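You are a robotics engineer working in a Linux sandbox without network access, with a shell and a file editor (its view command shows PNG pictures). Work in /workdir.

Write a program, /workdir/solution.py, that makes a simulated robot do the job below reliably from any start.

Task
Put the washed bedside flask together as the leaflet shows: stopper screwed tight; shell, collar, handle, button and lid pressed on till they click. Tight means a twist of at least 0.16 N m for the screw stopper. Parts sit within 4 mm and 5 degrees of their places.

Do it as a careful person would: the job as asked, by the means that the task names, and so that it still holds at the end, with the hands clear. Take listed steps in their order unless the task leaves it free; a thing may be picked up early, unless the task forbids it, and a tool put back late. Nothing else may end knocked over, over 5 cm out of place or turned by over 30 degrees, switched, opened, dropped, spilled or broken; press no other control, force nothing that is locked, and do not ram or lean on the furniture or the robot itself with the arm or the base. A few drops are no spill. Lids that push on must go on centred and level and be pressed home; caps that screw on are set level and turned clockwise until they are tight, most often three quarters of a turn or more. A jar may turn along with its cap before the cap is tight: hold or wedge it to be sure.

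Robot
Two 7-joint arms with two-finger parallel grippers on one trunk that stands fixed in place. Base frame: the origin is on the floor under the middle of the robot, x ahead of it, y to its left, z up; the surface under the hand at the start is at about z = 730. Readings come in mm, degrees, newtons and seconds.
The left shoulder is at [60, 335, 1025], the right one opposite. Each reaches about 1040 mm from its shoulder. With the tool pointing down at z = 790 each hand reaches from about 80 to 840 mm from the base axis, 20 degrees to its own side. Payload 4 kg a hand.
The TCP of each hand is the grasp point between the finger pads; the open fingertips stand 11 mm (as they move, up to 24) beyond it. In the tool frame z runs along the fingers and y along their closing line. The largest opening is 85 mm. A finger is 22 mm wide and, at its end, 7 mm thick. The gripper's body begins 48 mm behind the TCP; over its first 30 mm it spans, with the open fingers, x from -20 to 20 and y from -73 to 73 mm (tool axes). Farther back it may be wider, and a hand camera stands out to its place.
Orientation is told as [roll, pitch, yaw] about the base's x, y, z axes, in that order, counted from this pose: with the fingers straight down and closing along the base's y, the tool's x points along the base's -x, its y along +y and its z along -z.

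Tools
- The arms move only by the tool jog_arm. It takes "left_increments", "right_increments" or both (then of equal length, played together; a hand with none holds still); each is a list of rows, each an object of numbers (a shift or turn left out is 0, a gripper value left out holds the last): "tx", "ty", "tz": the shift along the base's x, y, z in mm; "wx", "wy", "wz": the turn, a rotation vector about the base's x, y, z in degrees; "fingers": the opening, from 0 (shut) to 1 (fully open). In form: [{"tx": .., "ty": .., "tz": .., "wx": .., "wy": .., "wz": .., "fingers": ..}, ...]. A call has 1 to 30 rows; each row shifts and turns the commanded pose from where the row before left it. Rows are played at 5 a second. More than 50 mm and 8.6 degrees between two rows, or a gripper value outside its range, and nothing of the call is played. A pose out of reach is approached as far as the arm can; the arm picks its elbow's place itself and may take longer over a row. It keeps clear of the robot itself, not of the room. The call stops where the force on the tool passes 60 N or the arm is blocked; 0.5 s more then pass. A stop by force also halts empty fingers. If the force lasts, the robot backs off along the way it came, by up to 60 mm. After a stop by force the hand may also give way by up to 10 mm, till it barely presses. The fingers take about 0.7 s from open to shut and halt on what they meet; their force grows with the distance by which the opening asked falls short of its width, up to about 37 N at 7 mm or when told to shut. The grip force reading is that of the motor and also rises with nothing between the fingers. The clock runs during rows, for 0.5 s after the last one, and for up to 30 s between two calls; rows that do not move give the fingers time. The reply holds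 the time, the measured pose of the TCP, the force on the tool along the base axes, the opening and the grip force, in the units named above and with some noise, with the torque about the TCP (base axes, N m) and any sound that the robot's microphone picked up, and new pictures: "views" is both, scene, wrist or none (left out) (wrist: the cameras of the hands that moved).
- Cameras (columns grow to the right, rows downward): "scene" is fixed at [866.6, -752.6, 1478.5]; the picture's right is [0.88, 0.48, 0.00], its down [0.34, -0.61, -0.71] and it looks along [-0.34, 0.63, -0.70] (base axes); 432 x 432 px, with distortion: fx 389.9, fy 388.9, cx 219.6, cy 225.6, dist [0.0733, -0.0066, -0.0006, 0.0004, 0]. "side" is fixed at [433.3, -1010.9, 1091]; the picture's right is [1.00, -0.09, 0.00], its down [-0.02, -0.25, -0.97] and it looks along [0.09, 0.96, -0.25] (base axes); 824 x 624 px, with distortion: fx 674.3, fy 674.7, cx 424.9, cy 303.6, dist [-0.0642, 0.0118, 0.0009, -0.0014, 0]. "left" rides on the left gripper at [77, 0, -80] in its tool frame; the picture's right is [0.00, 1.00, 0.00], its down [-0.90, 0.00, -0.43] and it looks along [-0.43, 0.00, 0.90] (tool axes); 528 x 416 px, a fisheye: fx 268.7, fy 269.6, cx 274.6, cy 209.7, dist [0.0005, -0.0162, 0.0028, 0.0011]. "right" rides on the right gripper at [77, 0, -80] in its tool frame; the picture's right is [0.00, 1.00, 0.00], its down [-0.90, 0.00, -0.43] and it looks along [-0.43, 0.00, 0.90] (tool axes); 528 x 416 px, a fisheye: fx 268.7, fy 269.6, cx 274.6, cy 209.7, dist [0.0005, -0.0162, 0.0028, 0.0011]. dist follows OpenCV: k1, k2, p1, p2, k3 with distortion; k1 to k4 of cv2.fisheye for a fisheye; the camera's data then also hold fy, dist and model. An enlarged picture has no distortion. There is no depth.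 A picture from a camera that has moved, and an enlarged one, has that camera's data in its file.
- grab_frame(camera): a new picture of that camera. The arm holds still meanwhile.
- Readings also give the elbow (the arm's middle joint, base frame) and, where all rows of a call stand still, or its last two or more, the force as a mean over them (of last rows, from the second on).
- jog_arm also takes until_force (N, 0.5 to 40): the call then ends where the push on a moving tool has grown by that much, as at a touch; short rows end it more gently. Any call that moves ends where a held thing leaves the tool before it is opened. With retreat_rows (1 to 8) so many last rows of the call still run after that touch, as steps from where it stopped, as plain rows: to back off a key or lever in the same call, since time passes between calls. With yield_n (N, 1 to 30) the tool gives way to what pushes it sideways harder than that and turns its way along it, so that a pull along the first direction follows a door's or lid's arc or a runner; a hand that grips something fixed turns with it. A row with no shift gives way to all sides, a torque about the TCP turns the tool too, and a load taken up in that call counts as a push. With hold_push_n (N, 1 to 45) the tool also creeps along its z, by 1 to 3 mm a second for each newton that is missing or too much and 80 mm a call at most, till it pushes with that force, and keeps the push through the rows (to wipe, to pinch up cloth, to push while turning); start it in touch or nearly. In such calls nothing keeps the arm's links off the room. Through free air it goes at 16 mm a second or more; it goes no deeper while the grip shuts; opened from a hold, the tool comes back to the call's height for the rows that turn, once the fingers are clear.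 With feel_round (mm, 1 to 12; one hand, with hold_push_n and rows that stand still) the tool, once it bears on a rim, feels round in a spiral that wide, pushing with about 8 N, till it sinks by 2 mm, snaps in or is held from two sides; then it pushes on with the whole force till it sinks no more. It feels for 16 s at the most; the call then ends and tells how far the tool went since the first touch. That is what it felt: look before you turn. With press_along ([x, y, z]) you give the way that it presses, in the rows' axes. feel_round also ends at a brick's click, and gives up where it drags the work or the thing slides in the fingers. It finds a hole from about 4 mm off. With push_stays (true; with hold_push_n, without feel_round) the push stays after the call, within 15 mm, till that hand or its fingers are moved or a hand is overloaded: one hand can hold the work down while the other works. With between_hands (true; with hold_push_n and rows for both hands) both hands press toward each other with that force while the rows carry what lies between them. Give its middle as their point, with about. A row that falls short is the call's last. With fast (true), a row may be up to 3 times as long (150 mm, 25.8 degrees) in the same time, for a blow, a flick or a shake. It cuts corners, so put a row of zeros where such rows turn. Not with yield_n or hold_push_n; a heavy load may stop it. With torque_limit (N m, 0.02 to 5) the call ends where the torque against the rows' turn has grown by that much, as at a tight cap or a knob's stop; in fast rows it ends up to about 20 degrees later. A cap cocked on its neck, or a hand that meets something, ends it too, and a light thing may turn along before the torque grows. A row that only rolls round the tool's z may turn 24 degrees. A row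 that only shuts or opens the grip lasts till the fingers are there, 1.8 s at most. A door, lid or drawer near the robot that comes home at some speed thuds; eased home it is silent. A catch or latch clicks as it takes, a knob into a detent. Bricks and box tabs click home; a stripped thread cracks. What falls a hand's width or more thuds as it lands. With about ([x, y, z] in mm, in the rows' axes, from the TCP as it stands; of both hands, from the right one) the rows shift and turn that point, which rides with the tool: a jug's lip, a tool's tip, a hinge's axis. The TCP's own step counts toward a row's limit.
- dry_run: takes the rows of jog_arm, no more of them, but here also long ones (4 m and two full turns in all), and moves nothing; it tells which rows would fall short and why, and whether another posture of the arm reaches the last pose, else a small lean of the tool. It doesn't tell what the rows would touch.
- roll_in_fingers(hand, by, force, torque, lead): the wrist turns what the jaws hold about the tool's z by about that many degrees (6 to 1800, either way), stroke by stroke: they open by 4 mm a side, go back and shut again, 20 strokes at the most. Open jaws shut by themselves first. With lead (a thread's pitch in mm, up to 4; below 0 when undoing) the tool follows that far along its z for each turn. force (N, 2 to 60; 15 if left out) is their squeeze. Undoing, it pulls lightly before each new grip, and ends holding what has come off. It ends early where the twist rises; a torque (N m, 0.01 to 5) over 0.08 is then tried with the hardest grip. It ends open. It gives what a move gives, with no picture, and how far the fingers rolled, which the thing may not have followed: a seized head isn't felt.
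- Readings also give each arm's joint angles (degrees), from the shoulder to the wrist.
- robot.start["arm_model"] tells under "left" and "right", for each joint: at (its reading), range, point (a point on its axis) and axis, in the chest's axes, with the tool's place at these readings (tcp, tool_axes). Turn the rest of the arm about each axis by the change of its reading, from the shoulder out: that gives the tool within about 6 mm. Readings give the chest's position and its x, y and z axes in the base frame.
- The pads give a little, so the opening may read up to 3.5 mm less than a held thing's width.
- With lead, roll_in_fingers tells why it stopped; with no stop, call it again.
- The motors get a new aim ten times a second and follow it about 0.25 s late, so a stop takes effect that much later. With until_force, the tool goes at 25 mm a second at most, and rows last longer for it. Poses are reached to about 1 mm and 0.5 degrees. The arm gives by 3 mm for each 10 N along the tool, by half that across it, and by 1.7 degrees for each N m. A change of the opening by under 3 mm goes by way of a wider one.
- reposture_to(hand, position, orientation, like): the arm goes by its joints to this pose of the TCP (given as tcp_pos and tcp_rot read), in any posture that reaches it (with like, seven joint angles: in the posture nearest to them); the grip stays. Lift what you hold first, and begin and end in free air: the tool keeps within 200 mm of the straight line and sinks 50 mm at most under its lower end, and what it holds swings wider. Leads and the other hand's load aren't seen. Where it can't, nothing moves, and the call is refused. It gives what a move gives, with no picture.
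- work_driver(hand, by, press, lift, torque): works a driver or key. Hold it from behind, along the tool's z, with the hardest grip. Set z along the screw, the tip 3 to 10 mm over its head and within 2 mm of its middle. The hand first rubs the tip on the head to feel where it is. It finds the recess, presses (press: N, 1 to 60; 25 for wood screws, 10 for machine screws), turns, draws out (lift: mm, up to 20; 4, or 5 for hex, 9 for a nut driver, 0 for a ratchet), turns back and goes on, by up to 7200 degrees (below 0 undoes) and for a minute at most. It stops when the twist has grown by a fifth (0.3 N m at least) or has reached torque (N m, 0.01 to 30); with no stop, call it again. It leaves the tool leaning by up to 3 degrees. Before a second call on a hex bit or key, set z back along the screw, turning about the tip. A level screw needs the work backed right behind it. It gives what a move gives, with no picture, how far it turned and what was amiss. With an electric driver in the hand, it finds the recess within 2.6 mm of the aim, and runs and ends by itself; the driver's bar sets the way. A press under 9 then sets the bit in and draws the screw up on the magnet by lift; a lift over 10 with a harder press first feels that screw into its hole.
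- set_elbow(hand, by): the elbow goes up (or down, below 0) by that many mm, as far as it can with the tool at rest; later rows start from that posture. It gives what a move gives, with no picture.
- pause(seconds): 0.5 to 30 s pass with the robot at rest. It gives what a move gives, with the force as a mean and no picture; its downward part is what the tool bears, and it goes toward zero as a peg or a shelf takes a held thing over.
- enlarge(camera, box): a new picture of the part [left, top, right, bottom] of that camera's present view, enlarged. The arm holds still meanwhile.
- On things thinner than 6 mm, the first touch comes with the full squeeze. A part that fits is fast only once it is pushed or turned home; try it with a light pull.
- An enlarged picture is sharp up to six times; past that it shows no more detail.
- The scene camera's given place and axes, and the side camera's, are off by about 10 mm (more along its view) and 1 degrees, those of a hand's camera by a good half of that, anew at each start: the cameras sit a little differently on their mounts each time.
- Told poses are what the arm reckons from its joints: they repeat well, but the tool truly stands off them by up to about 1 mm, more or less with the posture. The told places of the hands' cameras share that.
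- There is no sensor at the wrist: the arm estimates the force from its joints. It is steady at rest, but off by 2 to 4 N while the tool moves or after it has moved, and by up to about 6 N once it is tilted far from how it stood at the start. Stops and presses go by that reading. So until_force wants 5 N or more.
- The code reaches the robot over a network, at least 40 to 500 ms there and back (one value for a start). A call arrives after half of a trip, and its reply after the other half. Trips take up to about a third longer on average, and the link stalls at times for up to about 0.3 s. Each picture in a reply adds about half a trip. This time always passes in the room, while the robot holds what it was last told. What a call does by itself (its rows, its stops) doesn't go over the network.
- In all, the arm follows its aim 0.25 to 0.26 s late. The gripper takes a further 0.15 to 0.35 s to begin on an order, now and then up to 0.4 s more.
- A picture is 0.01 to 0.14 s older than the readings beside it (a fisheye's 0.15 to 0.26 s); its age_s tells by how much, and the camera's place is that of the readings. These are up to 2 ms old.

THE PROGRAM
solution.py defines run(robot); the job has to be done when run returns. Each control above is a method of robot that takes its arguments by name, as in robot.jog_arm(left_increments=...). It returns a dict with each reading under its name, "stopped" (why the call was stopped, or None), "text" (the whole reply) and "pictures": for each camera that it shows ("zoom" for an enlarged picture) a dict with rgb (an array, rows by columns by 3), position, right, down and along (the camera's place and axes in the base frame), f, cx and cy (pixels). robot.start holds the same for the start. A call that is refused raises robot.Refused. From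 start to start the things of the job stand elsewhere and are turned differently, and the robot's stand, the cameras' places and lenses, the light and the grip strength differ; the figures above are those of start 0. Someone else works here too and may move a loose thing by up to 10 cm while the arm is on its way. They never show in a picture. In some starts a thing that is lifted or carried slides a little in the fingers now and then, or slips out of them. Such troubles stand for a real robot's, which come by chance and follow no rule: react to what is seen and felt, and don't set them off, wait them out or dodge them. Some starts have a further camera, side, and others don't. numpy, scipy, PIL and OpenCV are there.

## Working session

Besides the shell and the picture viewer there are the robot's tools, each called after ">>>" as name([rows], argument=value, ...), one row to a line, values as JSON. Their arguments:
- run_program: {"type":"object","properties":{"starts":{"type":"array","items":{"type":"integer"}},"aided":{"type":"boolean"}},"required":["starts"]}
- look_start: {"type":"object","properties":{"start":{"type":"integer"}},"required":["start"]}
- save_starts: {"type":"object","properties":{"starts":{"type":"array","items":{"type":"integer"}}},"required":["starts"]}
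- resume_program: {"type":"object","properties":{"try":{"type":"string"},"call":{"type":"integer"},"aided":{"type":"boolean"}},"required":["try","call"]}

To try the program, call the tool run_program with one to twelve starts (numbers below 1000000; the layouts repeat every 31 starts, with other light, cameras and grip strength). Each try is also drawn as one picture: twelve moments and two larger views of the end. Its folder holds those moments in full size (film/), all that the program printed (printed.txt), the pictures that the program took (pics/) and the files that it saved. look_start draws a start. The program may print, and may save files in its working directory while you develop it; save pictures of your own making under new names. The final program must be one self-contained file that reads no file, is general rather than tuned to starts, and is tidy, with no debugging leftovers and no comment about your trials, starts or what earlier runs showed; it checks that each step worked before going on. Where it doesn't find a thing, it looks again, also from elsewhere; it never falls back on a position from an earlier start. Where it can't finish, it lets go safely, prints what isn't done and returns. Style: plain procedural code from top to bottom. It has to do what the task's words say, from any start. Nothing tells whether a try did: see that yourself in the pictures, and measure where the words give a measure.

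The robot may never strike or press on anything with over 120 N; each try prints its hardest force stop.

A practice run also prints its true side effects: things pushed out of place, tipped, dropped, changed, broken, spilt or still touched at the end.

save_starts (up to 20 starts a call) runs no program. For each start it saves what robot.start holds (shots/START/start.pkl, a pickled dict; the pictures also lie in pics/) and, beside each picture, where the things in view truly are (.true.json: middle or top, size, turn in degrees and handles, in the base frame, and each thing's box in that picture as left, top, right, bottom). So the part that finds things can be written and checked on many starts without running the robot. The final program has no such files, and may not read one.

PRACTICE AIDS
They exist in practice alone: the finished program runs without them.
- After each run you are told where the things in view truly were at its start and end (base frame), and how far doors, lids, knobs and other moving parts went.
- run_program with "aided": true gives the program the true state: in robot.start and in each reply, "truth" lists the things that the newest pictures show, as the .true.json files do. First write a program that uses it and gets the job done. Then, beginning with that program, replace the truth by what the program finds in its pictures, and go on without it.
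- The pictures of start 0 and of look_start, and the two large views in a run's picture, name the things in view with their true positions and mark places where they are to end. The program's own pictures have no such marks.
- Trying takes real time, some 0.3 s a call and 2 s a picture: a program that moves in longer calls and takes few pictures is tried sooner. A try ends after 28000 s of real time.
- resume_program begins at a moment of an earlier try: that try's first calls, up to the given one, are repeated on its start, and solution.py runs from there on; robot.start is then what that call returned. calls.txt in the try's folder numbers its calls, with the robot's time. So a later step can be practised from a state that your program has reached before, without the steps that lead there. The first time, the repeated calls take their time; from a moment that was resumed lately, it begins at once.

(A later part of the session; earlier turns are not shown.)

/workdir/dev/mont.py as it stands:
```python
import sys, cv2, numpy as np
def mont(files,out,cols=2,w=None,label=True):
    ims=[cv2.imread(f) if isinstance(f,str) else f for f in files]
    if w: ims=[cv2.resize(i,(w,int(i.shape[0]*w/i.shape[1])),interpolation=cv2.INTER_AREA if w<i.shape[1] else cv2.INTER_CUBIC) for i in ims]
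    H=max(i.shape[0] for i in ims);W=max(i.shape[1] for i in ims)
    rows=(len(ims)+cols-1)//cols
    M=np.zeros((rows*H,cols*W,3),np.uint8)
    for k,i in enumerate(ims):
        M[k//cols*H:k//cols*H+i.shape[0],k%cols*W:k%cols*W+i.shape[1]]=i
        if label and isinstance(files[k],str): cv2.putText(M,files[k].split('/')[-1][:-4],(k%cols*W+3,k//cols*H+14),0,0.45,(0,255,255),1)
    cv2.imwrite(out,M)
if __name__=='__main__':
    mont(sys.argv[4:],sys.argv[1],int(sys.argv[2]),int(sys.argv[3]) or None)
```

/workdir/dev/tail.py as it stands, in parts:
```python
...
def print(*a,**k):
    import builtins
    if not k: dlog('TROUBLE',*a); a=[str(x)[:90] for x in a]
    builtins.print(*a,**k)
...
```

>>> run_program(starts=[150,151,152,153,154,155,156,157,158,159])

```text
start 150: the program ran to its end; ended at 708 s after 306 calls; force stops 0; side effects: none; picture: runs/043_start150/film.png
truly, at the start (base frame, mm): flask foot middle [615.0, -62.0, 741.0], turned -53.0 degrees; rubber cushion middle [647.0, -227.0, 742.0], turned 112.0 degrees; glass liner middle [451.0, 48.0, 811.0], turned -170.0 degrees; cork spacer middle [589.0, 82.0, 740.0], turned 147.0 degrees; neck seal middle [512.0, -36.0, 737.0], turned -14.0 degrees; tea strainer middle [710.0, -343.0, 764.0], turned 72.0 degrees; steel shell middle [388.0, -44.0, 805.0], turned 152.0 degrees; spout collar middle [851.0, -140.0, 762.0], turned -108.0 degrees; flask handle middle [737.0, -61.0, 788.0], turned -24.0 degrees; screw stopper middle [715.0, -121.0, 747.0], turned 45.0 degrees; pour button middle [758.0, -264.0, 741.0], turned 113.0 degrees; steel lid middle [776.0, -413.0, 753.0], turned 176.0 degrees
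truly, at the end (base frame, mm): flask foot middle [506.0, -142.0, 741.0], turned -54.0 degrees; rubber cushion middle [506.0, -142.0, 754.0], turned 127.0 degrees; glass liner middle [507.0, -141.0, 847.0], turned 174.0 degrees; cork spacer middle [506.0, -141.0, 897.0], turned 132.0 degrees; neck seal middle [506.0, -141.0, 925.0], turned -29.0 degrees; tea strainer middle [506.0, -142.0, 922.0], turned 102.0 degrees; steel shell middle [506.0, -142.0, 817.0], turned 132.0 degrees; spout collar middle [506.0, -145.0, 914.0], turned -91.0 degrees; flask handle middle [506.0, -205.0, 865.0], turned -91.0 degrees; screw stopper middle [506.0, -142.0, 955.0], turned -136.0 degrees; pour button middle [506.0, -142.0, 973.0], turned 128.0 degrees; steel lid middle [507.0, -142.0, 971.0], turned -154.0 degrees; door lever middle [644.0, 660.0, 1021.0], turned to -0.0 degrees (shut 0.0, open 40.0); door middle [440.0, 864.0, 999.0], turned to 0.0 degrees (shut 0.0, open 100.0)
truly, parts that move: room light switch rocker turns from -7 (shut) to 7 (open) degrees: 7 at the start, 7 to 7 on the way, 7 at the end; door lever turns from 0 (shut) to 40 (open) degrees: -0 at the start, -0 to -0 on the way, -0 at the end; door turns from 0 (shut) to 100 (open) degrees: 0 at the start, 0 to 0 on the way, 0 at the end
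The flask is put together.

start 151: the program ran to its end; ended at 687 s after 316 calls; force stops 0; side effects: none; picture: runs/043_start151/film.png
truly, at the start (base frame, mm): flask foot middle [380.0, 50.0, 741.0], turned -136.0 degrees; rubber cushion middle [448.0, 165.0, 742.0], turned 84.0 degrees; glass liner middle [597.0, 31.0, 811.0], turned -125.0 degrees; cork spacer middle [690.0, 78.0, 740.0], turned 134.0 degrees; neck seal middle [312.0, 134.0, 737.0], turned 70.0 degrees; tea strainer middle [508.0, -3.0, 764.0], turned 103.0 degrees; steel shell middle [589.0, 207.0, 805.0], turned 44.0 degrees; spout collar middle [919.0, -55.0, 762.0], turned 129.0 degrees; flask handle middle [738.0, -10.0, 788.0], turned -114.0 degrees; screw stopper middle [696.0, -71.0, 747.0], turned -16.0 degrees; pour button middle [742.0, -181.0, 741.0], turned 140.0 degrees; steel lid middle [804.0, -212.0, 753.0], turned 47.0 degrees; leaflet middle [810.0, 285.0, 863.0], turned -48.0 degrees
truly, at the end (base frame, mm): flask foot middle [383.0, 47.0, 741.0], turned -137.0 degrees; rubber cushion middle [382.0, 47.0, 754.0], turned 83.0 degrees; glass liner middle [383.0, 46.0, 847.0], turned -141.0 degrees; cork spacer middle [383.0, 46.0, 897.0], turned 118.0 degrees; neck seal middle [383.0, 46.0, 925.0], turned 55.0 degrees; tea strainer middle [383.0, 46.0, 922.0], turned 117.0 degrees; steel shell middle [383.0, 47.0, 817.0], turned 13.0 degrees; spout collar middle [383.0, 43.0, 914.0], turned -90.0 degrees; flask handle middle [382.0, -16.0, 865.0], turned -90.0 degrees; screw stopper middle [383.0, 47.0, 955.0], turned -166.0 degrees; pour button middle [383.0, 47.0, 973.0], turned 170.0 degrees; steel lid middle [383.0, 47.0,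 970.0], turned 92.0 degrees; door lever middle [609.0, 766.0, 1021.0], turned to -0.0 degrees (shut 0.0, open 40.0); room light switch rocker middle [838.0, 485.0, 1243.0], turned to 7.0 degrees (shut -7.0, open 7.0)
truly, parts that move: room light switch rocker turns from -7 (shut) to 7 (open) degrees: 7 at the start, 7 to 7 on the way, 7 at the end; door lever turns from 0 (shut) to 40 (open) degrees: -0 at the start, -0 to -0 on the way, -0 at the end
The flask is put together.

start 152: the program ran to its end; ended at 668 s after 324 calls; force stops 0; side effects: none; picture: runs/043_start152/film.png
truly, at the start (base frame, mm): flask foot middle [528.0, -158.0, 741.0], turned 128.0 degrees; rubber cushion middle [416.0, 55.0, 742.0], turned 138.0 degrees; glass liner middle [545.0, 21.0, 811.0], turned -169.0 degrees; cork spacer middle [654.0, -77.0, 740.0], turned -48.0 degrees; neck seal middle [380.0, -7.0, 737.0], turned -111.0 degrees; tea strainer middle [727.0, -427.0, 764.0], turned -104.0 degrees; steel shell middle [579.0, 204.0, 805.0], turned 173.0 degrees; spout collar middle [790.0, -171.0, 762.0], turned 127.0 degrees; flask handle middle [884.0, -369.0, 788.0], turned -10.0 degrees; screw stopper middle [614.0, -221.0, 747.0], turned -127.0 degrees; pour button middle [420.0, -73.0, 741.0], turned 72.0 degrees; steel lid middle [668.0, -288.0, 753.0], turned 123.0 degrees; shower gel bottle middle [856.0, -488.0, 794.0], turned -42.0 degrees; door lever middle [609.0, 625.0, 1021.0], turned to -0.0 degrees (shut 0.0, open 40.0)
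truly, at the end (base frame, mm): flask foot middle [528.0, -160.0, 741.0], turned 127.0 degrees; rubber cushion middle [528.0, -159.0, 754.0], turned 106.0 degrees; glass liner middle [528.0, -159.0, 847.0], turned 174.0 degrees; cork spacer middle [528.0, -159.0, 897.0], turned -49.0 degrees; neck seal middle [528.0, -159.0, 925.0], turned -143.0 degrees; tea strainer middle [528.0, -159.0, 922.0], turned -76.0 degrees; steel shell middle [528.0, -160.0, 817.0], turned 126.0 degrees; spout collar middle [526.0, -163.0, 914.0], turned -122.0 degrees; flask handle middle [494.0, -213.0, 865.0], turned -123.0 degrees; screw stopper middle [528.0, -160.0, 955.0], turned 66.0 degrees; pour button middle [528.0, -160.0, 973.0], turned 57.0 degrees; steel lid middle [528.0, -160.0, 970.0], turned 138.0 degrees; door lever middle [609.0, 625.0, 1021.0], turned to -0.0 degrees (shut 0.0, open 40.0); door middle [404.0, 829.0, 999.0], turned to 0.0 degrees (shut 0.0, open 100.0)
truly, parts that move: door lever turns from 0 (shut) to 40 (open) degrees: -0 at the start, -0 to -0 on the way, -0 at the end; door turns from 0 (shut) to 100 (open) degrees: 0 at the start, 0 to 0 on the way, 0 at the end
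The flask is put together.

start 153: the program ran to its end; ended at 698 s after 341 calls; force stops 0; side effects: none; picture: runs/043_start153/film.png
truly, at the start (base frame, mm): flask foot middle [384.0, 3.0, 741.0], turned -153.0 degrees; rubber cushion middle [427.0, 254.0, 742.0], turned 176.0 degrees; glass liner middle [387.0, -184.0, 811.0], turned -94.0 degrees; cork spacer middle [457.0, 170.0, 740.0], turned 158.0 degrees; neck seal middle [547.0, 198.0, 737.0], turned 103.0 degrees; tea strainer middle [352.0, -90.0, 764.0], turned 87.0 degrees; steel shell middle [557.0, 107.0, 805.0], turned -81.0 degrees; spout collar middle [571.0, -254.0, 762.0], turned 96.0 degrees; flask handle middle [503.0, -68.0, 788.0], turned -90.0 degrees; screw stopper middle [626.0, -153.0, 747.0], turned -100.0 degrees; pour button middle [376.0, 196.0, 741.0], turned 91.0 degrees; steel lid middle [327.0, -335.0, 753.0], turned 50.0 degrees; shower gel bottle middle [360.0, -450.0, 794.0], turned -87.0 degrees; shampoo bottle middle [490.0, -455.0, 794.0], turned -85.0 degrees; leaflet middle [786.0, -46.0, 863.0], turned -92.0 degrees
truly, at the end (base frame, mm): flask foot middle [385.0, 5.0, 741.0], turned -153.0 degrees; rubber cushion middle [384.0, 5.0, 754.0], turned 131.0 degrees; glass liner middle [385.0, 5.0, 847.0], turned -79.0 degrees; cork spacer middle [385.0, 5.0, 897.0], turned 158.0 degrees; neck seal middle [385.0, 5.0, 925.0], turned 73.0 degrees; tea strainer middle [384.0, 5.0, 922.0], turned 103.0 degrees; steel shell middle [385.0, 5.0, 817.0], turned -96.0 degrees; spout collar middle [382.0, 8.0, 914.0], turned 134.0 degrees; flask handle middle [340.0, 50.0, 865.0], turned 134.0 degrees; screw stopper middle [385.0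, 5.0, 955.0], turned 110.0 degrees; pour button middle [385.0, 5.0, 973.0], turned 76.0 degrees; steel lid middle [385.0, 5.0, 970.0], turned 96.0 degrees; shampoo bottle middle [490.0, -455.0, 794.0], turned -85.0 degrees; shower gel bottle middle [360.0, -450.0, 794.0], turned -87.0 degrees; conditioner bottle middle [365.0, -540.0, 794.0], turned -96.0 degrees; drip dish middle [585.0, -515.0, 739.0], turned -88.0 degrees
The flask is put together.

start 154: the program ran to its end; ended at 756 s after 343 calls; force stops 0; side effects: none; picture: runs/043_start154/film.png
truly, at the start (base frame, mm): flask foot middle [615.0, -27.0, 741.0], turned 65.0 degrees; rubber cushion middle [492.0, 57.0, 742.0], turned 177.0 degrees; glass liner middle [639.0, 141.0, 811.0], turned 175.0 degrees; cork spacer middle [507.0, 170.0, 740.0], turned 72.0 degrees; neck seal middle [554.0, 267.0, 737.0], turned -85.0 degrees; tea strainer middle [728.0, 75.0, 764.0], turned 111.0 degrees; steel shell middle [528.0, 415.0, 805.0], turned 145.0 degrees; spout collar middle [858.0, -30.0, 762.0], turned -53.0 degrees; flask handle middle [426.0, 80.0, 788.0], turned 30.0 degrees; screw stopper middle [693.0, -266.0, 747.0], turned 136.0 degrees; pour button middle [580.0, -162.0, 741.0], turned 134.0 degrees; steel lid middle [695.0, -122.0, 753.0], turned 144.0 degrees; leaflet middle [828.0, 289.0, 863.0], turned -38.0 degrees; room light switch rocker middle [803.0, 520.0, 1243.0], turned to 7.0 degrees (shut -7.0, open 7.0)
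truly, at the end (base frame, mm): flask foot middle [514.0, -41.0, 741.0], turned 62.0 degrees; rubber cushion middle [515.0, -41.0, 754.0], turned 160.0 degrees; glass liner middle [515.0, -40.0, 847.0], turned 158.0 degrees; cork spacer middle [515.0, -41.0, 897.0], turned 55.0 degrees; neck seal middle [515.0, -40.0, 925.0], turned -118.0 degrees; tea strainer middle [515.0, -41.0, 922.0], turned 95.0 degrees; steel shell middle [514.0, -41.0, 817.0], turned 98.0 degrees; spout collar middle [517.0, -38.0, 914.0], turned 43.0 degrees; flask handle middle [561.0, 2.0, 865.0], turned 42.0 degrees; screw stopper middle [514.0, -41.0, 955.0], turned -17.0 degrees; pour button middle [514.0, -41.0, 973.0], turned 149.0 degrees; steel lid middle [515.0, -40.0, 971.0], turned 159.0 degrees; door lever middle [573.0, 801.0, 1021.0], turned to -0.0 degrees (shut 0.0, open 40.0); room light switch rocker middle [803.0, 520.0, 1243.0], turned to 7.0 degrees (shut -7.0, open 7.0)
truly, parts that move: room light switch rocker turns from -7 (shut) to 7 (open) degrees: 7 at the start, 7 to 7 on the way, 7 at the end; door lever turns from 0 (shut) to 40 (open) degrees: -0 at the start, -0 to -0 on the way, -0 at the end
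collar: it does not go home
The flask is put together.

start 155: the program ran to its end; ended at 725 s after 339 calls; force stops 0; side effects: none; picture: runs/043_start155/film.png
truly, at the start (base frame, mm): flask foot middle [603.0, 11.0, 741.0], turned -55.0 degrees; rubber cushion middle [767.0, -94.0, 742.0], turned -24.0 degrees; glass liner middle [582.0, 141.0, 811.0], turned -177.0 degrees; cork spacer middle [412.0, -63.0, 740.0], turned 27.0 degrees; neck seal middle [345.0, 14.0, 737.0], turned -108.0 degrees; tea strainer middle [684.0, -331.0, 764.0], turned 74.0 degrees; steel shell middle [451.0, 81.0, 805.0], turned -143.0 degrees; spout collar middle [629.0, -159.0, 762.0], turned -119.0 degrees; flask handle middle [771.0, -329.0, 788.0], turned 112.0 degrees; screw stopper middle [371.0, -139.0, 747.0], turned 52.0 degrees; pour button middle [797.0, -410.0, 741.0], turned -94.0 degrees; steel lid middle [842.0, -189.0, 753.0], turned -145.0 degrees; door lever middle [609.0, 625.0, 1021.0], turned to -0.0 degrees (shut 0.0, open 40.0); leaflet middle [883.0, 106.0, 863.0], turned -53.0 degrees; room light switch rocker middle [838.0, 343.0, 1243.0], turned to 7.0 degrees (shut -7.0, open 7.0)
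truly, at the end (base frame, mm): flask foot middle [529.0, -42.0, 741.0], turned -56.0 degrees; rubber cushion middle [529.0, -42.0, 754.0], turned 51.0 degrees; glass liner middle [530.0, -43.0, 847.0], turned 168.0 degrees; cork spacer middle [529.0, -42.0, 897.0], turned 42.0 degrees; neck seal middle [529.0, -42.0, 925.0], turned -94.0 degrees; tea strainer middle [529.0, -42.0, 922.0], turned 103.0 degrees; steel shell middle [529.0, -42.0, 817.0], turned -158.0 degrees; spout collar middle [528.0, -46.0, 914.0], turned -105.0 degrees; flask handle middle [513.0, -103.0, 865.0], turned -105.0 degrees; screw stopper middle [529.0, -42.0, 955.0], turned -114.0 degrees; pour button middle [529.0, -42.0, 973.0], turned -50.0 degrees; steel lid middle [529.0, -42.0, 970.0], turned -130.0 degrees; door lever middle [609.0, 625.0, 1021.0], turned to -0.0 degrees (shut 0.0, open 40.0); door middle [404.0, 829.0, 999.0], turned to 0.0 degrees (shut 0.0, open 100.0); room light switch rocker middle [838.0, 343.0, 1243.0], turned to 7.0 degrees (shut -7.0, open 7.0)
truly, parts that move: door lever turns from 0 (shut) to 40 (open) degrees: -0 at the start, -0 to -0 on the way, -0 at the end; room light switch rocker turns from -7 (shut) to 7 (open) degrees: 7 at the start, 7 to 7 on the way, 7 at the end; door turns from 0 (shut) to 100 (open) degrees: 0 at the start, 0 to 0 on the way, 0 at the end
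The flask is put together.

start 156: the program ran to its end; ended at 782 s after 334 calls; force stops 0; side effects: none; picture: runs/043_start156/film.png
truly, at the start (base frame, mm): flask foot middle [565.0, 37.0, 741.0], turned -175.0 degrees; rubber cushion middle [601.0, 151.0, 742.0], turned 59.0 degrees; glass liner middle [480.0, -188.0, 811.0], turned 25.0 degrees; cork spacer middle [605.0, -177.0, 740.0], turned 55.0 degrees; neck seal middle [271.0, -4.0, 737.0], turned 100.0 degrees; tea strainer middle [840.0, -101.0, 764.0], turned 37.0 degrees; steel shell middle [376.0, -38.0, 805.0], turned 36.0 degrees; spout collar middle [694.0, -325.0, 762.0], turned 109.0 degrees; flask handle middle [549.0, -107.0, 788.0], turned 46.0 degrees; screw stopper middle [731.0, -192.0, 747.0], turned -24.0 degrees; pour button middle [444.0, 33.0, 741.0], turned -69.0 degrees; steel lid middle [814.0, -390.0, 753.0], turned 68.0 degrees; shower gel bottle middle [856.0, -488.0, 794.0], turned -42.0 degrees
truly, at the end (base frame, mm): flask foot middle [566.0, 38.0, 741.0], turned -176.0 degrees; rubber cushion middle [566.0, 38.0, 754.0], turned 44.0 degrees; glass liner middle [566.0, 39.0, 847.0], turned -5.0 degrees; cork spacer middle [566.0, 39.0, 897.0], turned 70.0 degrees; neck seal middle [566.0, 39.0, 925.0], turned 84.0 degrees; tea strainer middle [566.0, 39.0, 922.0], turned 55.0 degrees; steel shell middle [566.0, 38.0, 817.0], turned 50.0 degrees; spout collar middle [565.0, 42.0, 914.0], turned 103.0 degrees; flask handle middle [551.0, 100.0, 865.0], turned 104.0 degrees; screw stopper middle [566.0, 38.0, 955.0], turned -175.0 degrees; pour button middle [566.0, 38.0, 973.0], turned -54.0 degrees; steel lid middle [566.0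, 38.0, 970.0], turned 114.0 degrees; door lever middle [609.0, 625.0, 1021.0], turned to -0.0 degrees (shut 0.0, open 40.0); door middle [404.0, 829.0, 999.0], turned to 0.0 degrees (shut 0.0, open 100.0); room light switch rocker middle [838.0, 343.0, 1243.0], turned to 7.0 degrees (shut -7.0, open 7.0)
truly, parts that move: room light switch rocker turns from -7 (shut) to 7 (open) degrees: 7 at the start, 7 to 7 on the way, 7 at the end; door lever turns from 0 (shut) to 40 (open) degrees: -0 at the start, -0 to -0 on the way, -0 at the end; door turns from 0 (shut) to 100 (open) degrees: 0 at the start, 0 to 0 on the way, 0 at the end
collar: it is turned differently
The flask is put together.

start 157: the program ran to its end; ended at 963 s after 371 calls; force stops 0; side effects: none; picture: runs/043_start157/film.png
truly, at the start (base frame, mm): flask foot middle [672.0, 104.0, 741.0], turned -106.0 degrees; rubber cushion middle [519.0, 279.0, 742.0], turned -172.0 degrees; glass liner middle [629.0, -80.0, 811.0], turned 25.0 degrees; cork spacer middle [518.0, -23.0, 740.0], turned 6.0 degrees; neck seal middle [371.0, 124.0, 737.0], turned 63.0 degrees; tea strainer middle [910.0, 0.0, 764.0], turned -152.0 degrees; steel shell middle [441.0, 186.0, 805.0], turned -126.0 degrees; spout collar middle [773.0, -36.0, 762.0], turned 36.0 degrees; flask handle middle [864.0, -158.0, 788.0], turned -18.0 degrees; screw stopper middle [609.0, -253.0, 747.0], turned 8.0 degrees; pour button middle [596.0, 14.0, 741.0], turned -85.0 degrees; steel lid middle [676.0, -184.0, 753.0], turned 26.0 degrees; leaflet middle [807.0, 282.0, 863.0], turned -41.0 degrees
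truly, at the end (base frame, mm): flask foot middle [434.0, 43.0, 741.0], turned -121.0 degrees; rubber cushion middle [435.0, 43.0, 754.0], turned 158.0 degrees; glass liner middle [435.0, 43.0, 847.0], turned 40.0 degrees; cork spacer middle [435.0, 43.0, 897.0], turned 24.0 degrees; neck seal middle [435.0, 44.0, 925.0], turned 46.0 degrees; tea strainer middle [435.0, 43.0, 923.0], turned 175.0 degrees; steel shell middle [434.0, 43.0, 818.0], turned -141.0 degrees; spout collar middle [434.0, 47.0, 915.0], turned 90.0 degrees; flask handle middle [434.0, 106.0, 866.0], turned 92.0 degrees; screw stopper middle [609.0, -253.0, 747.0], turned 8.0 degrees; pour button middle [596.0, 14.0, 741.0], turned -85.0 degrees; steel lid middle [676.0, -184.0, 753.0], turned 26.0 degrees; door lever middle [609.0, 766.0, 1021.0], turned to -0.0 degrees (shut 0.0, open 40.0)
truly, parts that move: door lever turns from 0 (shut) to 40 (open) degrees: -0 at the start, -0 to -0 on the way, -0 at the end
strainer: it has slid in the fingers
strainer: the strainer is nowhere to be seen
strainer: the strainer is nowhere to be seen
strainer: the strainer is nowhere to be seen
Not done: find the strainer, install the strainer, install the stopper, fasten the stopper, install the button, install the lid, fasten the lid, shut a joint that has popped open

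start 158: the program ran to its end; ended at 634 s after 284 calls; force stops 0; side effects: none; picture: runs/043_start158/film.png
truly, at the start (base frame, mm): flask foot middle [387.0, 52.0, 741.0], turned -85.0 degrees; rubber cushion middle [288.0, 59.0, 742.0], turned 80.0 degrees; glass liner middle [515.0, 297.0, 811.0], turned 74.0 degrees; cork spacer middle [306.0, 170.0, 740.0], turned -133.0 degrees; neck seal middle [294.0, 287.0, 737.0], turned -132.0 degrees; tea strainer middle [285.0, -31.0, 764.0], turned 175.0 degrees; steel shell middle [524.0, 101.0, 805.0], turned -26.0 degrees; spout collar middle [464.0, -85.0, 762.0], turned 70.0 degrees; flask handle middle [396.0, -240.0, 788.0], turned -105.0 degrees; screw stopper middle [337.0, -149.0, 747.0], turned 84.0 degrees; pour button middle [486.0, 198.0, 741.0], turned 156.0 degrees; steel lid middle [257.0, -124.0, 753.0], turned 21.0 degrees; shampoo bottle middle [440.0, -405.0, 794.0], turned -85.0 degrees; leaflet middle [717.0, 81.0, 863.0], turned -88.0 degrees; shower gel bottle middle [310.0, -400.0, 794.0], turned -87.0 degrees; drip dish middle [535.0, -465.0, 739.0], turned -88.0 degrees
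truly, at the end (base frame, mm): flask foot middle [388.0, 51.0, 741.0], turned -85.0 degrees; rubber cushion middle [389.0, 51.0, 754.0], turned 64.0 degrees; glass liner middle [389.0, 50.0, 847.0], turned 43.0 degrees; cork spacer middle [389.0, 50.0, 897.0], turned -149.0 degrees; neck seal middle [388.0, 50.0, 925.0], turned -147.0 degrees; tea strainer middle [388.0, 51.0, 922.0], turned 174.0 degrees; steel shell middle [388.0, 51.0, 817.0], turned -42.0 degrees; spout collar middle [389.0, 47.0, 914.0], turned -76.0 degrees; flask handle middle [404.0, -10.0, 865.0], turned -75.0 degrees; screw stopper middle [388.0, 51.0, 955.0], turned -82.0 degrees; pour button middle [388.0, 51.0, 973.0], turned 156.0 degrees; steel lid middle [389.0, 51.0, 971.0], turned 51.0 degrees; shampoo bottle middle [440.0, -405.0, 794.0], turned -85.0 degrees; conditioner bottle middle [315.0, -490.0, 794.0], turned -96.0 degrees; shower gel bottle middle [310.0, -400.0, 794.0], turned -87.0 degrees; drip dish middle [535.0, -465.0, 739.0], turned -88.0 degrees
truly, parts that move: room light switch rocker turns from -7 (shut) to 7 (open) degrees: 7 at the start, 7 to 7 on the way, 7 at the end
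The flask is put together.

start 159: the program ran to its end; ended at 830 s after 380 calls; force stops 0; side effects: none; picture: runs/043_start159/film.png
truly, at the start (base frame, mm): flask foot middle [598.0, -235.0, 741.0], turned -169.0 degrees; rubber cushion middle [710.0, -48.0, 742.0], turned -168.0 degrees; glass liner middle [467.0, 138.0, 811.0], turned -76.0 degrees; cork spacer middle [588.0, 81.0, 740.0], turned -74.0 degrees; neck seal middle [335.0, 69.0, 737.0], turned 18.0 degrees; tea strainer middle [725.0, -243.0, 764.0], turned 114.0 degrees; steel shell middle [524.0, 233.0, 805.0], turned 69.0 degrees; spout collar middle [870.0, -124.0, 762.0], turned 133.0 degrees; flask handle middle [669.0, 10.0, 788.0], turned -4.0 degrees; screw stopper middle [389.0, 23.0, 747.0], turned -45.0 degrees; pour button middle [620.0, -44.0, 741.0], turned -83.0 degrees; steel lid middle [547.0, -114.0, 753.0], turned 144.0 degrees; leaflet middle [797.0, 199.0, 863.0], turned -48.0 degrees; shower gel bottle middle [856.0, -417.0, 794.0], turned -42.0 degrees
truly, at the end (base frame, mm): flask foot middle [493.0, -3.0, 741.0], turned -145.0 degrees; rubber cushion middle [493.0, -3.0, 754.0], turned -154.0 degrees; glass liner middle [493.0, -2.0, 847.0], turned -92.0 degrees; cork spacer middle [493.0, -3.0, 897.0], turned -89.0 degrees; neck seal middle [493.0, -2.0, 925.0], turned 1.0 degrees; tea strainer middle [493.0, -3.0, 922.0], turned 144.0 degrees; steel shell middle [493.0, -3.0, 817.0], turned 38.0 degrees; spout collar middle [493.0, 1.0, 914.0], turned 89.0 degrees; flask handle middle [495.0, 60.0, 865.0], turned 89.0 degrees; screw stopper middle [493.0, -3.0, 955.0], turned 120.0 degrees; pour button middle [493.0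, -3.0, 973.0], turned -83.0 degrees; steel lid middle [493.0, -3.0, 970.0], turned 144.0 degrees; door lever middle [609.0, 695.0, 1021.0], turned to -0.0 degrees (shut 0.0, open 40.0); room light switch rocker middle [838.0, 414.0, 1243.0], turned to 7.0 degrees (shut -7.0, open 7.0)
truly, parts that move: room light switch rocker turns from -7 (shut) to 7 (open) degrees: 7 at the start, 7 to 7 on the way, 7 at the end; door lever turns from 0 (shut) to 40 (open) degrees: -0 at the start, -0 to -0 on the way, -0 at the end
collar: it is turned differently
The flask is put together.
```

```bash
cd /workdir; awk '{printf "%s:%s:%s ", $1,$2,$4} NR%8==0{print ""}' runs/043_start157/calls.txt | sed -n 27,48p; ls runs/043_start157/pics | grep png | tr '\n' ' '; cat dev/lib.py | head -80; cat dev/tail.py
```

```text
209:477.4:jog_arm 210:478.9:jog_arm 211:480.0:jog_arm 212:481.0:jog_arm 213:483.1:jog_arm 214:484.8:jog_arm 215:485.1:enlarge 216:488.5:jog_arm 
217:488.7:enlarge 218:493.3:jog_arm 219:493.4:enlarge 220:497.8:jog_arm 221:498.0:enlarge 222:507.0:jog_arm 223:507.2:grab_frame 224:511.0:jog_arm 
225:511.1:grab_frame 226:515.2:jog_arm 227:515.4:grab_frame 228:533.7:jog_arm 229:534.9:set_elbow 230:535.1:enlarge 231:539.4:jog_arm 232:539.5:enlarge 
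233:543.7:jog_arm 234:543.9:enlarge 235:551.1:jog_arm 236:551.3:enlarge 237:555.1:jog_arm 238:555.3:enlarge 239:559.2:jog_arm 240:559.4:enlarge 
241:565.9:jog_arm 242:566.0:enlarge 243:570.3:jog_arm 244:570.5:enlarge 245:574.7:jog_arm 246:574.8:enlarge 247:581.2:jog_arm 248:582.9:set_elbow 
249:583.1:grab_frame 250:587.5:jog_arm 251:587.7:grab_frame 252:591.9:jog_arm 253:592.0:grab_frame 254:595.2:jog_arm 255:595.4:grab_frame 256:599.7:jog_arm 
257:599.8:grab_frame 258:604.8:jog_arm 259:610.0:jog_arm 260:610.1:grab_frame 261:614.1:jog_arm 262:614.3:grab_frame 263:617.5:jog_arm 264:617.6:grab_frame 
265:621.9:jog_arm 266:622.0:grab_frame 267:626.4:jog_arm 268:626.5:grab_frame 269:659.4:jog_arm 270:660.9:set_elbow 271:661.1:enlarge 272:665.0:jog_arm 
273:665.2:enlarge 274:669.1:jog_arm 275:669.2:enlarge 276:678.1:jog_arm 277:681.0:jog_arm 278:681.2:enlarge 279:685.3:jog_arm 280:685.4:enlarge 
281:689.5:jog_arm 282:691.0:set_elbow 283:691.2:enlarge 284:697.6:jog_arm 285:697.7:enlarge 286:701.8:jog_arm 287:701.9:enlarge 288:706.2:jog_arm 
289:707.4:set_elbow 290:707.5:enlarge 291:718.3:jog_arm 292:719.6:set_elbow 293:719.8:grab_frame 294:723.8:jog_arm 295:723.9:grab_frame 296:727.1:jog_arm 
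297:727.2:grab_frame 298:731.5:jog_arm 299:731.6:grab_frame 300:736.0:jog_arm 301:736.2:grab_frame 302:738.8:jog_arm 303:744.2:jog_arm 304:745.5:set_elbow 
305:745.7:grab_frame 306:749.7:jog_arm 307:749.9:grab_frame 308:753.1:jog_arm 309:753.2:grab_frame 310:757.5:jog_arm 311:757.7:grab_frame 312:762.1:jog_arm 
313:762.3:grab_frame 314:794.8:jog_arm 315:797.8:jog_arm 316:797.9:enlarge 317:802.0:jog_arm 318:802.2:enlarge 319:806.4:jog_arm 320:806.6:enlarge 
321:813.1:jog_arm 322:813.3:enlarge 323:817.5:jog_arm 324:817.7:enlarge 325:821.7:jog_arm 326:821.9:enlarge 327:828.6:jog_arm 328:828.8:enlarge 
329:832.6:jog_arm 330:832.8:enlarge 331:836.6:jog_arm 332:836.7:enlarge 333:847.6:jog_arm 334:849.2:set_elbow 335:849.4:grab_frame 336:853.2:jog_arm 
337:853.4:grab_frame 338:856.5:jog_arm 339:856.7:grab_frame 340:861.0:jog_arm 341:861.1:grab_frame 342:865.7:jog_arm 343:865.9:grab_frame 344:868.5:jog_arm 
345:871.0:jog_arm 346:872.2:set_elbow 347:872.4:grab_frame 348:876.8:jog_arm 349:877.0:grab_frame 350:881.3:jog_arm 351:881.4:grab_frame 352:884.6:jog_arm 
353:884.8:grab_frame 354:889.7:jog_arm 355:889.9:grab_frame 356:923.8:jog_arm 357:926.8:jog_arm 358:928.1:set_elbow 359:928.2:enlarge 360:932.3:jog_arm 
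361:932.5:enlarge 362:936.6:jog_arm 363:937.9:set_elbow 364:938.0:enlarge 365:945.4:jog_arm 366:945.6:enlarge 367:949.8:jog_arm 368:950.0:enlarge 
369:954.0:jog_arm 370:954.1:enlarge 371:962.4:jog_arm 000_left.png 000_right.png 000_scene.png 000_side.png 006_left.png 009_left.png 011_left.png 014_left.png 016_left.png 022_right.png 024_right.png 027_right.png 029_right.png 032_right.png 036_zoom.png 041_zoom.png 044_zoom.png 053_zoom.png 057_zoom.png 060_zoom.png 061_zoom.png 069_zoom.png 072_zoom.png 076_zoom.png 079_zoom.png 080_zoom.png 095_zoom.png 100_zoom.png 103_zoom.png 104_zoom.png 115_zoom.png 117_zoom.png 122_zoom.png 124_zoom.png 125_zoom.png 134_zoom.png 136_zoom.png 140_zoom.png 143_zoom.png 144_zoom.png 151_zoom.png 154_zoom.png 158_zoom.png 161_zoom.png 162_zoom.png 171_zoom.png 177_zoom.png 181_zoom.png 194_zoom.png 198_zoom.png 202_zoom.png 205_zoom.png 214_zoom.png 218_zoom.png 221_zoom.png 222_zoom.png 232_zoom.png 237_zoom.png 240_zoom.png 241_zoom.png 251_zoom.png 253_zoom.png 255_zoom.png 257_zoom.png 260_left.png 262_left.png 264_left.png 268_zoom.png 270_zoom.png 272_zoom.png 274_zoom.png 276_zoom.png 278_zoom.png 281_zoom.png 283_zoom.png 285_zoom.png 288_left.png 290_left.png 292_left.png 294_left.png 297_left.png 300_right.png 302_right.png 304_right.png 306_right.png 308_right.png 312_zoom.png 314_zoom.png 316_zoom.png 319_zoom.png 321_zoom.png 324_zoom.png 327_zoom.png 329_zoom.png 332_zoom.png 335_left.png 337_left.png 339_left.png 341_left.png 344_left.png 348_right.png 350_right.png 352_right.png 354_right.png 356_right.png 360_zoom.png 362_zoom.png 364_zoom.png 366_zoom.png 368_zoom.png 370_zoom.png 372_zoom.png 374_zoom.png 376_zoom.png 380_left.png 382_left.png 384_left.png 386_left.png 388_left.png 392_right.png 394_right.png 397_right.png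 399_right.png 401_right.png 406_zoom.png 408_zoom.png 411_zoom.png 413_zoom.png 415_zoom.png 417_zoom.png import pickle,sys,glob,time,os
os.chdir('/workdir'); sys.path.insert(0,'dev')
from mont import mont
for f in sorted(glob.glob('src/*.py')): exec(compile(open(f).read(),f,'exec'))
np.set_printoptions(precision=2,suppress=True,linewidth=170)
TRUTH=pickle.load(open('dev/truth.pkl','rb'))
def true_poses(s):
    P={}
    for n,t in TRUTH[s%31].items():
        k=n.split()[-1]
        if k in PROFILES or k in BOXES: P[k]=frame([*t['centre'][:2],730],[0,0,t['yaw']])@frame([-3.5 if k=='collar' else 0,0,0])
    return P
def load_survey(path):
    state['mount']={h:np.eye(4) for h in SIDES}
    L=pickle.load(open(path,'rb'))
    return [make_view(e['hand'],e['pic'],e['tool'],e['opening']) for e in L]
def draw(v,P,gam=.8,up=1):
    im=(255*(v['lens']['rgb'][...,::-1]/255.)**gam).astype('u1').copy(); im[v['free']<.5]//=2
    im=cv2.resize(im,None,fx=up,fy=up)
    for n,T in P.items():
        for p in seen_edges(v,n,T)[1]: cv2.circle(im,(int(((p[0]+.5)*up-.5)*16),int(((p[1]+.5)*up-.5)*16)),8,(0,255,0),-1,cv2.LINE_AA,4)
    return im
CAL29={'right':frame([5.11,-2.05,-10],[-.54,.51,-.19]),'left':frame([1.55,7.02,3.18],[.23,-.19,-.08])}
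def old_view(e,margin=1.5):
    state['readings']=e['r']; h=e['cam']
    return make_view(h,e['pic'],tool_pose(h),e['r'][h+'_opening'])
def precal(path):
    V=load_survey(path)
    for h in SIDES: centre_on_fingers([v for v in V if v['hand']==h and v['opening']>84])
    return [make_view(v['hand'],v['lens'],v['tool'],v['opening']) for v in V]
def load_run(d):
    V=pickle.load(open(d+'/views.pkl','rb')); F=[f for f in sorted(glob.glob(d+'/pics/*.png'),key=lambda f:int(os.path.basename(f).split('_')[0])) if not os.path.basename(f).startswith('000')]
    assert len(F)==len(V),(len(F),len(V))
    for v,f in zip(V,F): v['file']=f
    return V
def open_view(e):
    state.update(mount=dict(e['mount']),held=e['held'],places=dict(e['places']))
    return make_view(e['hand'],{**e['lens'],'rgb':cv2.imread(e['file'])[...,::-1]},e['tool'],e['opening'])
def others_of(e):
    P=dict(e['places'])
    for n,g in e['held'].values(): P[n]=e['tool']@g
    return [(n,p) for n,p in P.items() if n!=e['name'] and np.linalg.norm((p-e['pose'])[:2,3])<160]
def survey_views(d):
    V=[open_view(e) for e in load_run(d)[:10]]
    return list(pickle.load(open(d+'/room.pkl','rb'))['first view'].values())+V
def sheet(path,ims,cols,w=400):
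    ims=[cv2.resize(i,(w,int(w*ims[0].shape[0]/ims[0].shape[1])),interpolation=cv2.INTER_AREA) for i in ims]; ims+=[0*ims[0]]*(-len(ims)%cols)
    cv2.imwrite(path,np.vstack([np.hstack(ims[i:i+cols]) for i in range(0,len(ims),cols)]))
def load_state(d,n):
    state.update(pickle.load(open(f'runs/{d}/state{n}.pkl','rb'))); state.update(pickle.load(open(f'runs/{d}/room.pkl','rb')))
    R={}
    for l in open(f'runs/{d}/dev.txt'):
        m=re.match(r'\[(\d+) \d+s\] +\w\w\w (l|r) \d+ (\{.*?\})? \[(.*?)\] \[(.*?)\].* op (\S+)',l)
        if m and int(m[1])<=n:
            h={'l':'left','r':'right'}[m[2]]; R[h+'_tcp_pos']=eval(m[4]); R[h+'_tcp_rot']=eval(m[5]); R[h+'_opening']=float(m[6])
    state['readings']=R; state['aim']={}
    if 'heights' in state: map_room()
def room_picture(s=None):
    H=(state['room']<=0).sum(2)*STEP; im=cv2.applyColorMap((H.clip(0,300)*.85).astype('u1'),cv2.COLORMAP_JET); im[H==0]=255; im[H>390]=160
    im=cv2.resize(im,None,fx=2,fy=2,interpolation=cv2.INTER_NEAREST); px=lambda p:tuple(int(v) for v in ((np.array(p[:2])-CORNER[:2])/2)[::-1])
    for n,p in state['places'].items(): cv2.circle(im,px(p[:3,3]),int(RADII[n]/2),(0,150,0),1); cv2.putText(im,n[:3],px(p[:3,3]),0,.35,(0,0,0))
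    if s is not None:
        for n,t in TRUTH[s%31].items():
            if 'size' not in t: continue
            if n.split()[-1] not in SOLIDS: cv2.polylines(im,[np.int32([px(apply(frame(t['centre'],(0,0,t.get('yaw',0))),[a*t['size'][0]/2,b*t['size'][1]/2,0])) for a,b in((1,1),(1,-1),(-1,-1),(-1,1))])],True,(255,0,255))
            else: cv2.circle(im,px(t['centre']),2,(0,0,255),-1)
    return im
def surveys(which=None):
    for d in sorted(glob.glob('runs/*_start*/room.pkl')):
        d=d.split('/')[1]; s=int(d.split('start')[1])
        if int(d[:3])<23 or which and not re.search(which,d) or 'MOUNT' not in open(f'runs/{d}/dev.txt').read(): continue
        n=min(int(f.split('state')[-1][:-4]) for f in glob.glob(f'runs/{d}/state*.pkl'))
        V=survey_views('runs/'+d); load_state(d,n)
        yield s,[make_view(v['hand'],v['lens'],v['tool'],v['opening']) for v in V]
    for s in (29,20,8,25,28,9,14,12):
        if which and not re.search(which,f'015_start{s}'): continue
        V=load_survey(f'runs/015_start{s}/survey.pkl'); state['mount'],state['places']=pickle.load(open(f'dev/cal{s}.pkl','rb'))
        yield s,[make_view(v['hand'],v['lens'],v['tool'],v['opening']) for v in V]
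def true_pose_of(e,n):
    t=e['truth'][n]; return frame([*t['centre'][:2],t['centre'][2]-HEIGHTS[n]/2],[0,0,t['yaw']])@frame([-3.5*(n=='collar'),0,0])


# ======== dev tail
import pickle, traceback, os
np.set_printoptions(precision=1,suppress=True,linewidth=200)
DEV={'n':0,'views':[],'truth':{},'log':open('dev.txt','w')}
def dlog(*a): print(f"[{DEV['n']} {state['readings'].get('t',0):.0f}s]",*a,file=DEV['log'],flush=True)
def _wrap(name):
    def deco(f):
        old=globals()[name]; globals()[name]=functools.wraps(old)(lambda *a,**k:f(old,*a,**k))
    return deco
@_wrap('call')
def _(old,control,**k):
    r=old(control,**k); DEV['n']+=1
    if r.get('truth'): DEV['truth']={t['name'].split()[-1]:t for t in r['truth']}
    ex=[l for l in r['text'].split('\n') if l and not l.startswith(('left','right','chest','t:'))]
    h='left' if 'left_increments' in k else 'right' if 'right_increments' in k else k.get('hand')
    if control=='pause': dlog('    pause Tz',r['left_ft_torque'][2],r['right_ft_torque'][2],'F',r['left_contact_force'],r['right_contact_force'],_true('stopper') and _true('collar') and (_true('collar')[1]-_true('stopper')[1]-DEV.get('rel0',0))%360+360,*ex)
    if h: dlog('   ',control[:3],h[0],len(k.get(h+'_increments',[])),{a:b for a,b in k.items() if 'incre' not in a and a!='hand'} or '',r[h+'_tcp_pos'],r[h+'_tcp_rot'],'F',r[h+'_contact_force'],'Tz',r[h+'_ft_torque'][2],'op',r[h+'_opening'],r[h+'_grip_force'],'J',np.round(r[h+'_joint angles']).astype(int),*ex)
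    return r
def _true(n):
    t=DEV['truth'].get(n)
    return t and (np.array(t['centre']),t['yaw'],t.get('tilt'),t.get('foot_top_z'))
def _err(n,p):
    t=_true(n)
    if not t or p is None: return ''
    return f"err {apply(p,[3.5*(n=='collar'),0,HEIGHTS[n]/2])-t[0]} dyaw {wrap(heading(p[:,0])-t[1])*(n in BOXES):.1f} tilt {t[2]} z {t[3]}"
@_wrap('refine')
def _(old,*a,**k):
    r=old(*a,**k); DEV['last']=r; DEV.setdefault('all',[]).append(r); return r
@_wrap('close_view')
def _(old,hand,name,pose,margin):
    v=old(hand,name,pose,margin)
    DEV['views'].append(dict(n=DEV['n'],hand=hand,name=name,pose=pose,tool=v['tool'],opening=v['opening'],lens={k:x for k,x in v['lens'].items() if k!='rgb'},truth=DEV['truth'],mount=dict(state['mount']),held=dict(state['held']),places=dict(state['places']),by=[f.name for f in traceback.extract_stack() if f.name not in('_','<lambda>')][-3:]))
    return v
@_wrap('wide_view')
def _(old,hand):
    v=old(hand)
    DEV['views'].append(dict(n=DEV['n'],hand=hand,name=None,tool=v['tool'],opening=v['opening'],lens={k:x for k,x in v['lens'].items() if k!='rgb'},truth=DEV['truth'],mount=dict(state['mount']),held=dict(state['held']),places=dict(state['places'])))
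    return v
@_wrap('sight')
def _(old,hand,name,pose,*a,**k):
    r=old(hand,name,pose,*a,**k); p,s=DEV['last']
    dlog('SIGHT',name,'ok' if r is not None else 'MISS',f'{s:.2f}',p[:3,3],'moved',(p-pose)[:3,3],_err(name,p)); return r
@_wrap('check_grip')
def _(old,hand):
    n,g=state['held'][hand]; DEV['all']=[]; r=old(hand); d=state['held'][hand][1]
    dlog('GRIP',n,'firm' if r else 'SLID',round(state['as gripped'][1],2),[round(float(s),2) for p,s in DEV['all']],'d',(d-g)[:3,3],turn_of(d@inverse(g))[1].round(1),_err(n,held_pose(hand))); return r
@_wrap('inspect')
def _(old,n,g):
    DEV['all']=[]; p,s=old(n,g); dlog('INSPECT',n,f'{s:.2f}',middle_of(n,p),'axis',p[:3,2],[round(float(s),2) for p,s in DEV['all']],_err(n,p)); return p,s
@_wrap('plan_fastening')
def _(old,n,h):
    r=old(n,h)
    if n in state['built']: dlog('FASTEN',n,round(r[0],1),r[1:3])
    return r
@_wrap('plan_step')
def _(old,name):
    r=old(name); dlog('PLAN',name,round(r[0],1),r[1],*([] if r[1] is None else ['tilt',np.degrees(np.arcsin(r[2][2,0])).round(),'goal',r[4][:3,3],heading(r[4][:,0]).round()])); return r
def print(*a,**k):
    import builtins
    if not k: dlog('TROUBLE',*a); a=[str(x)[:90] for x in a]
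    builtins.print(*a,**k)
def _checkpoint(tag):
    dlog('=====',tag)
    s={k:v for k,v in state.items() if k not in('robot','readings','room','first view','aim')}
    pickle.dump(s,open(f"state{DEV['n']}.pkl",'wb'))
    if not os.path.exists('room.pkl'): pickle.dump({'first view':{h:{**v,'fields':{}} for h,v in state['first view'].items()}},open('room.pkl','wb'))
@_wrap('install')
def _(old,name): _checkpoint(name); return old(name)
@_wrap('fasten')
def _(old,n):
    _checkpoint('fasten '+n); rel=lambda:_true('stopper') and _true('collar') and _true('collar')[1]-_true('stopper')[1]
    a=rel(); DEV.setdefault('rel0',a or 0); a=a and DEV['rel0']
    try: return old(n)
    finally:
        if n=='stopper' and a is not None and rel() is not None: print('turned',(rel()-a)%360+360)
@_wrap('search_flask')
def _(old): _checkpoint('search_flask'); return old()
@_wrap('refasten')
def _(old): _checkpoint('refasten'); print('POP'); return old()
@_wrap('search')
def _(old,n): _checkpoint('search '+n); return old(n)
@_wrap('table_fits')
def _(old,v,n,*a,**k):
    r=old(v,n,*a,**k); dlog('FITS',n,[(*middle_of(n,p)[:2].round().astype(int).tolist(),round(float(p[2,2]),1),round(float(s),2)) for p,s in r[:4]]); return r
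@_wrap('survey')
def _(old):
    if state['robot'].start['t']>1:
        state.update(pickle.loads(zlib.decompress(base64.b64decode(RESUME)))); DEV['n']=RESUME_N; map_room(); return
    old(); dlog('MOUNT',[(m[:3,3],turn_of(m)) for m in state['mount'].values()])
    for n,p in state['places'].items(): dlog('FOUND',n,p[:2,3],heading(p[:,0]).round())
@_wrap('run')
def _(old,robot):
    try: old(robot)
    except Exception as e: dlog(traceback.format_exc()); print('CRASH',repr(e)[:200],state['built'][-1:])
    finally: pickle.dump(DEV['views'],open('views.pkl','wb')); dlog('END')
```

View /workdir/runs/043_start157/film.png

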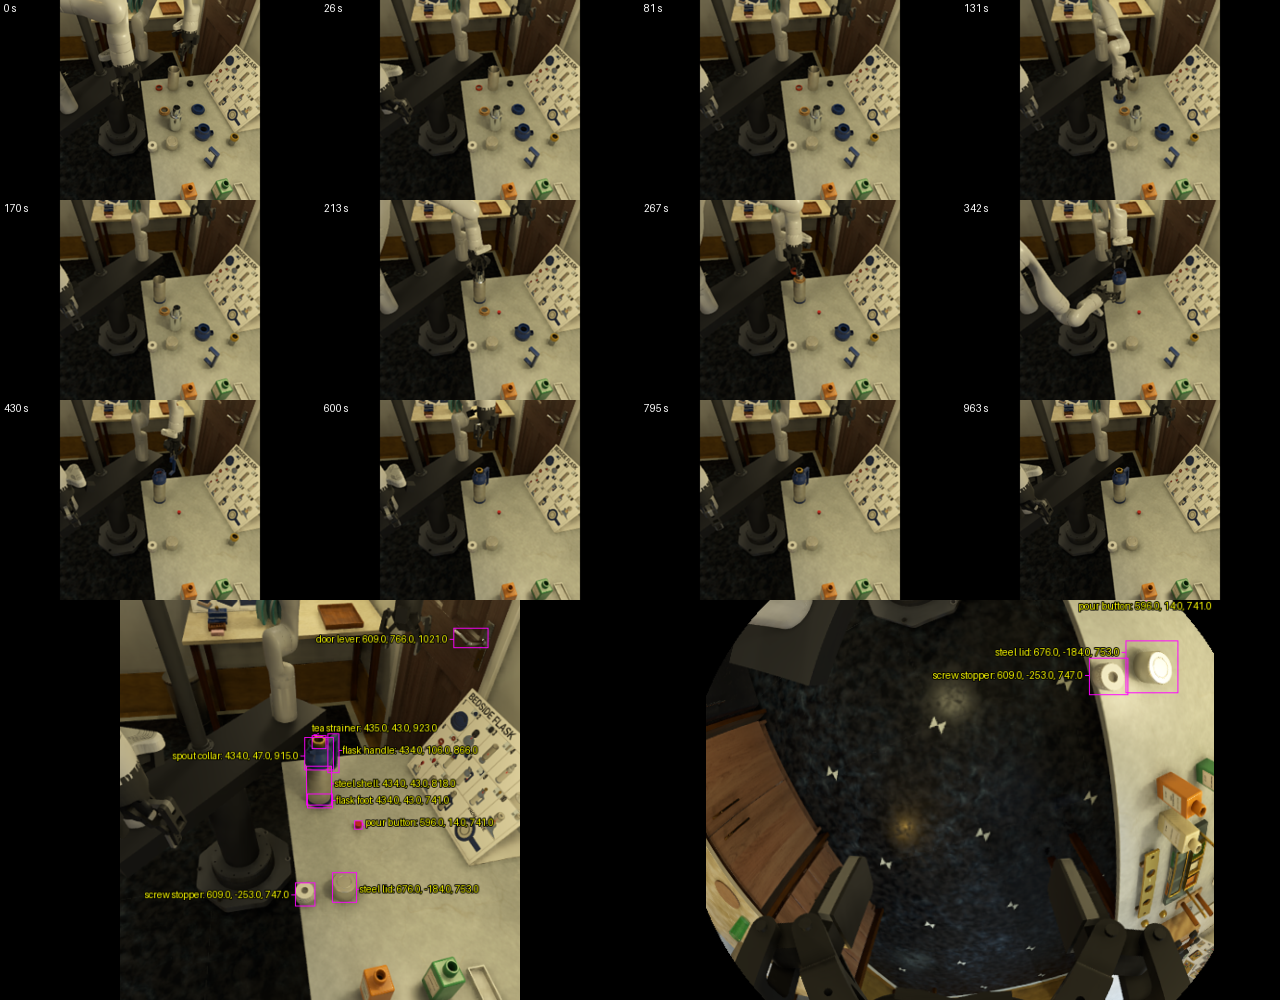

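```bash
cd /workdir; sed -n 178,222p runs/043_start157/calls.txt | tr '\n' ';'; python - <<'P'
import cv2,numpy as np,json
d='runs/043_start157/pics/'
ims=[]
for n in (221,222,232,237,240,241,251,253,255,257):
    im=cv2.resize(cv2.imread(f'{d}{n}_zoom.png'),(380,380)); cv2.putText(im,str(n),(5,25),0,.8,(0,255,255),2); ims.append(im)
    j=json.load(open(f'{d}{n}_zoom.json')); print(n,j.get('position'),j.get('along'))
ims+=[0*ims[0]]*2
cv2.imwrite('v/s157.png',np.vstack([np.hstack(ims[i:i+4]) for i in range(0,12,4)]))
P
```

```text
178 409.9 s jog_arm;179 414.1 s jog_arm;180 419.0 s jog_arm;181 419.1 s enlarge;182 420.9 s jog_arm;183 422.9 s jog_arm;184 424.6 s jog_arm;185 424.8 s enlarge;186 430.3 s jog_arm;187 430.5 s enlarge;188 431.0 s enlarge;189 432.9 s jog_arm;190 433.9 s jog_arm;191 435.8 s jog_arm;192 439.2 s jog_arm;193 440.5 s jog_arm;194 441.4 s jog_arm;195 443.0 s jog_arm;196 444.9 s jog_arm;197 450.2 s jog_arm;198 450.4 s enlarge;199 452.0 s jog_arm;200 453.4 s jog_arm;201 455.3 s jog_arm;202 455.4 s enlarge;203 468.0 s jog_arm;204 469.9 s set_elbow;205 470.1 s enlarge;206 470.7 s enlarge;207 472.9 s jog_arm;208 474.2 s jog_arm;209 477.4 s jog_arm;210 478.9 s jog_arm;211 480.0 s jog_arm;212 481.0 s jog_arm;213 483.1 s jog_arm;214 484.8 s jog_arm;215 485.1 s enlarge;216 488.5 s jog_arm;217 488.7 s enlarge;218 493.3 s jog_arm;219 493.4 s enlarge;220 497.8 s jog_arm;221 498.0 s enlarge;222 507.0 s jog_arm;221 [431.9, 115.7, 1047.3] [-0.0123, 0.4302, -0.9026]
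222 [431.9, 115.7, 1047.3] [-0.0124, 0.4302, -0.9026]
232 [908.3, 1.0, 957.4] [0.2177, -0.1258, -0.9679]
237 [907.5, 0.5, 926.3] [0.2166, -0.1181, -0.9691]
240 [433.7, 113.0, 1166.9] [0.0053, -0.2466, -0.9691]
241 [433.8, 113.1, 1166.8] [0.0048, -0.2469, -0.969]
251 [433.4, 113.4, 1168.1] [0.0003, -0.2445, -0.9696]
253 [384.0, 52.1, 1064.1] [0.2185, 0.3567, -0.9083]
255 [428.9, 114.0, 1005.8] [-0.0859, 0.0466, -0.9952]
257 [462.2, 181.4, 1063.6] [-0.2163, -0.3642, -0.9058]
```

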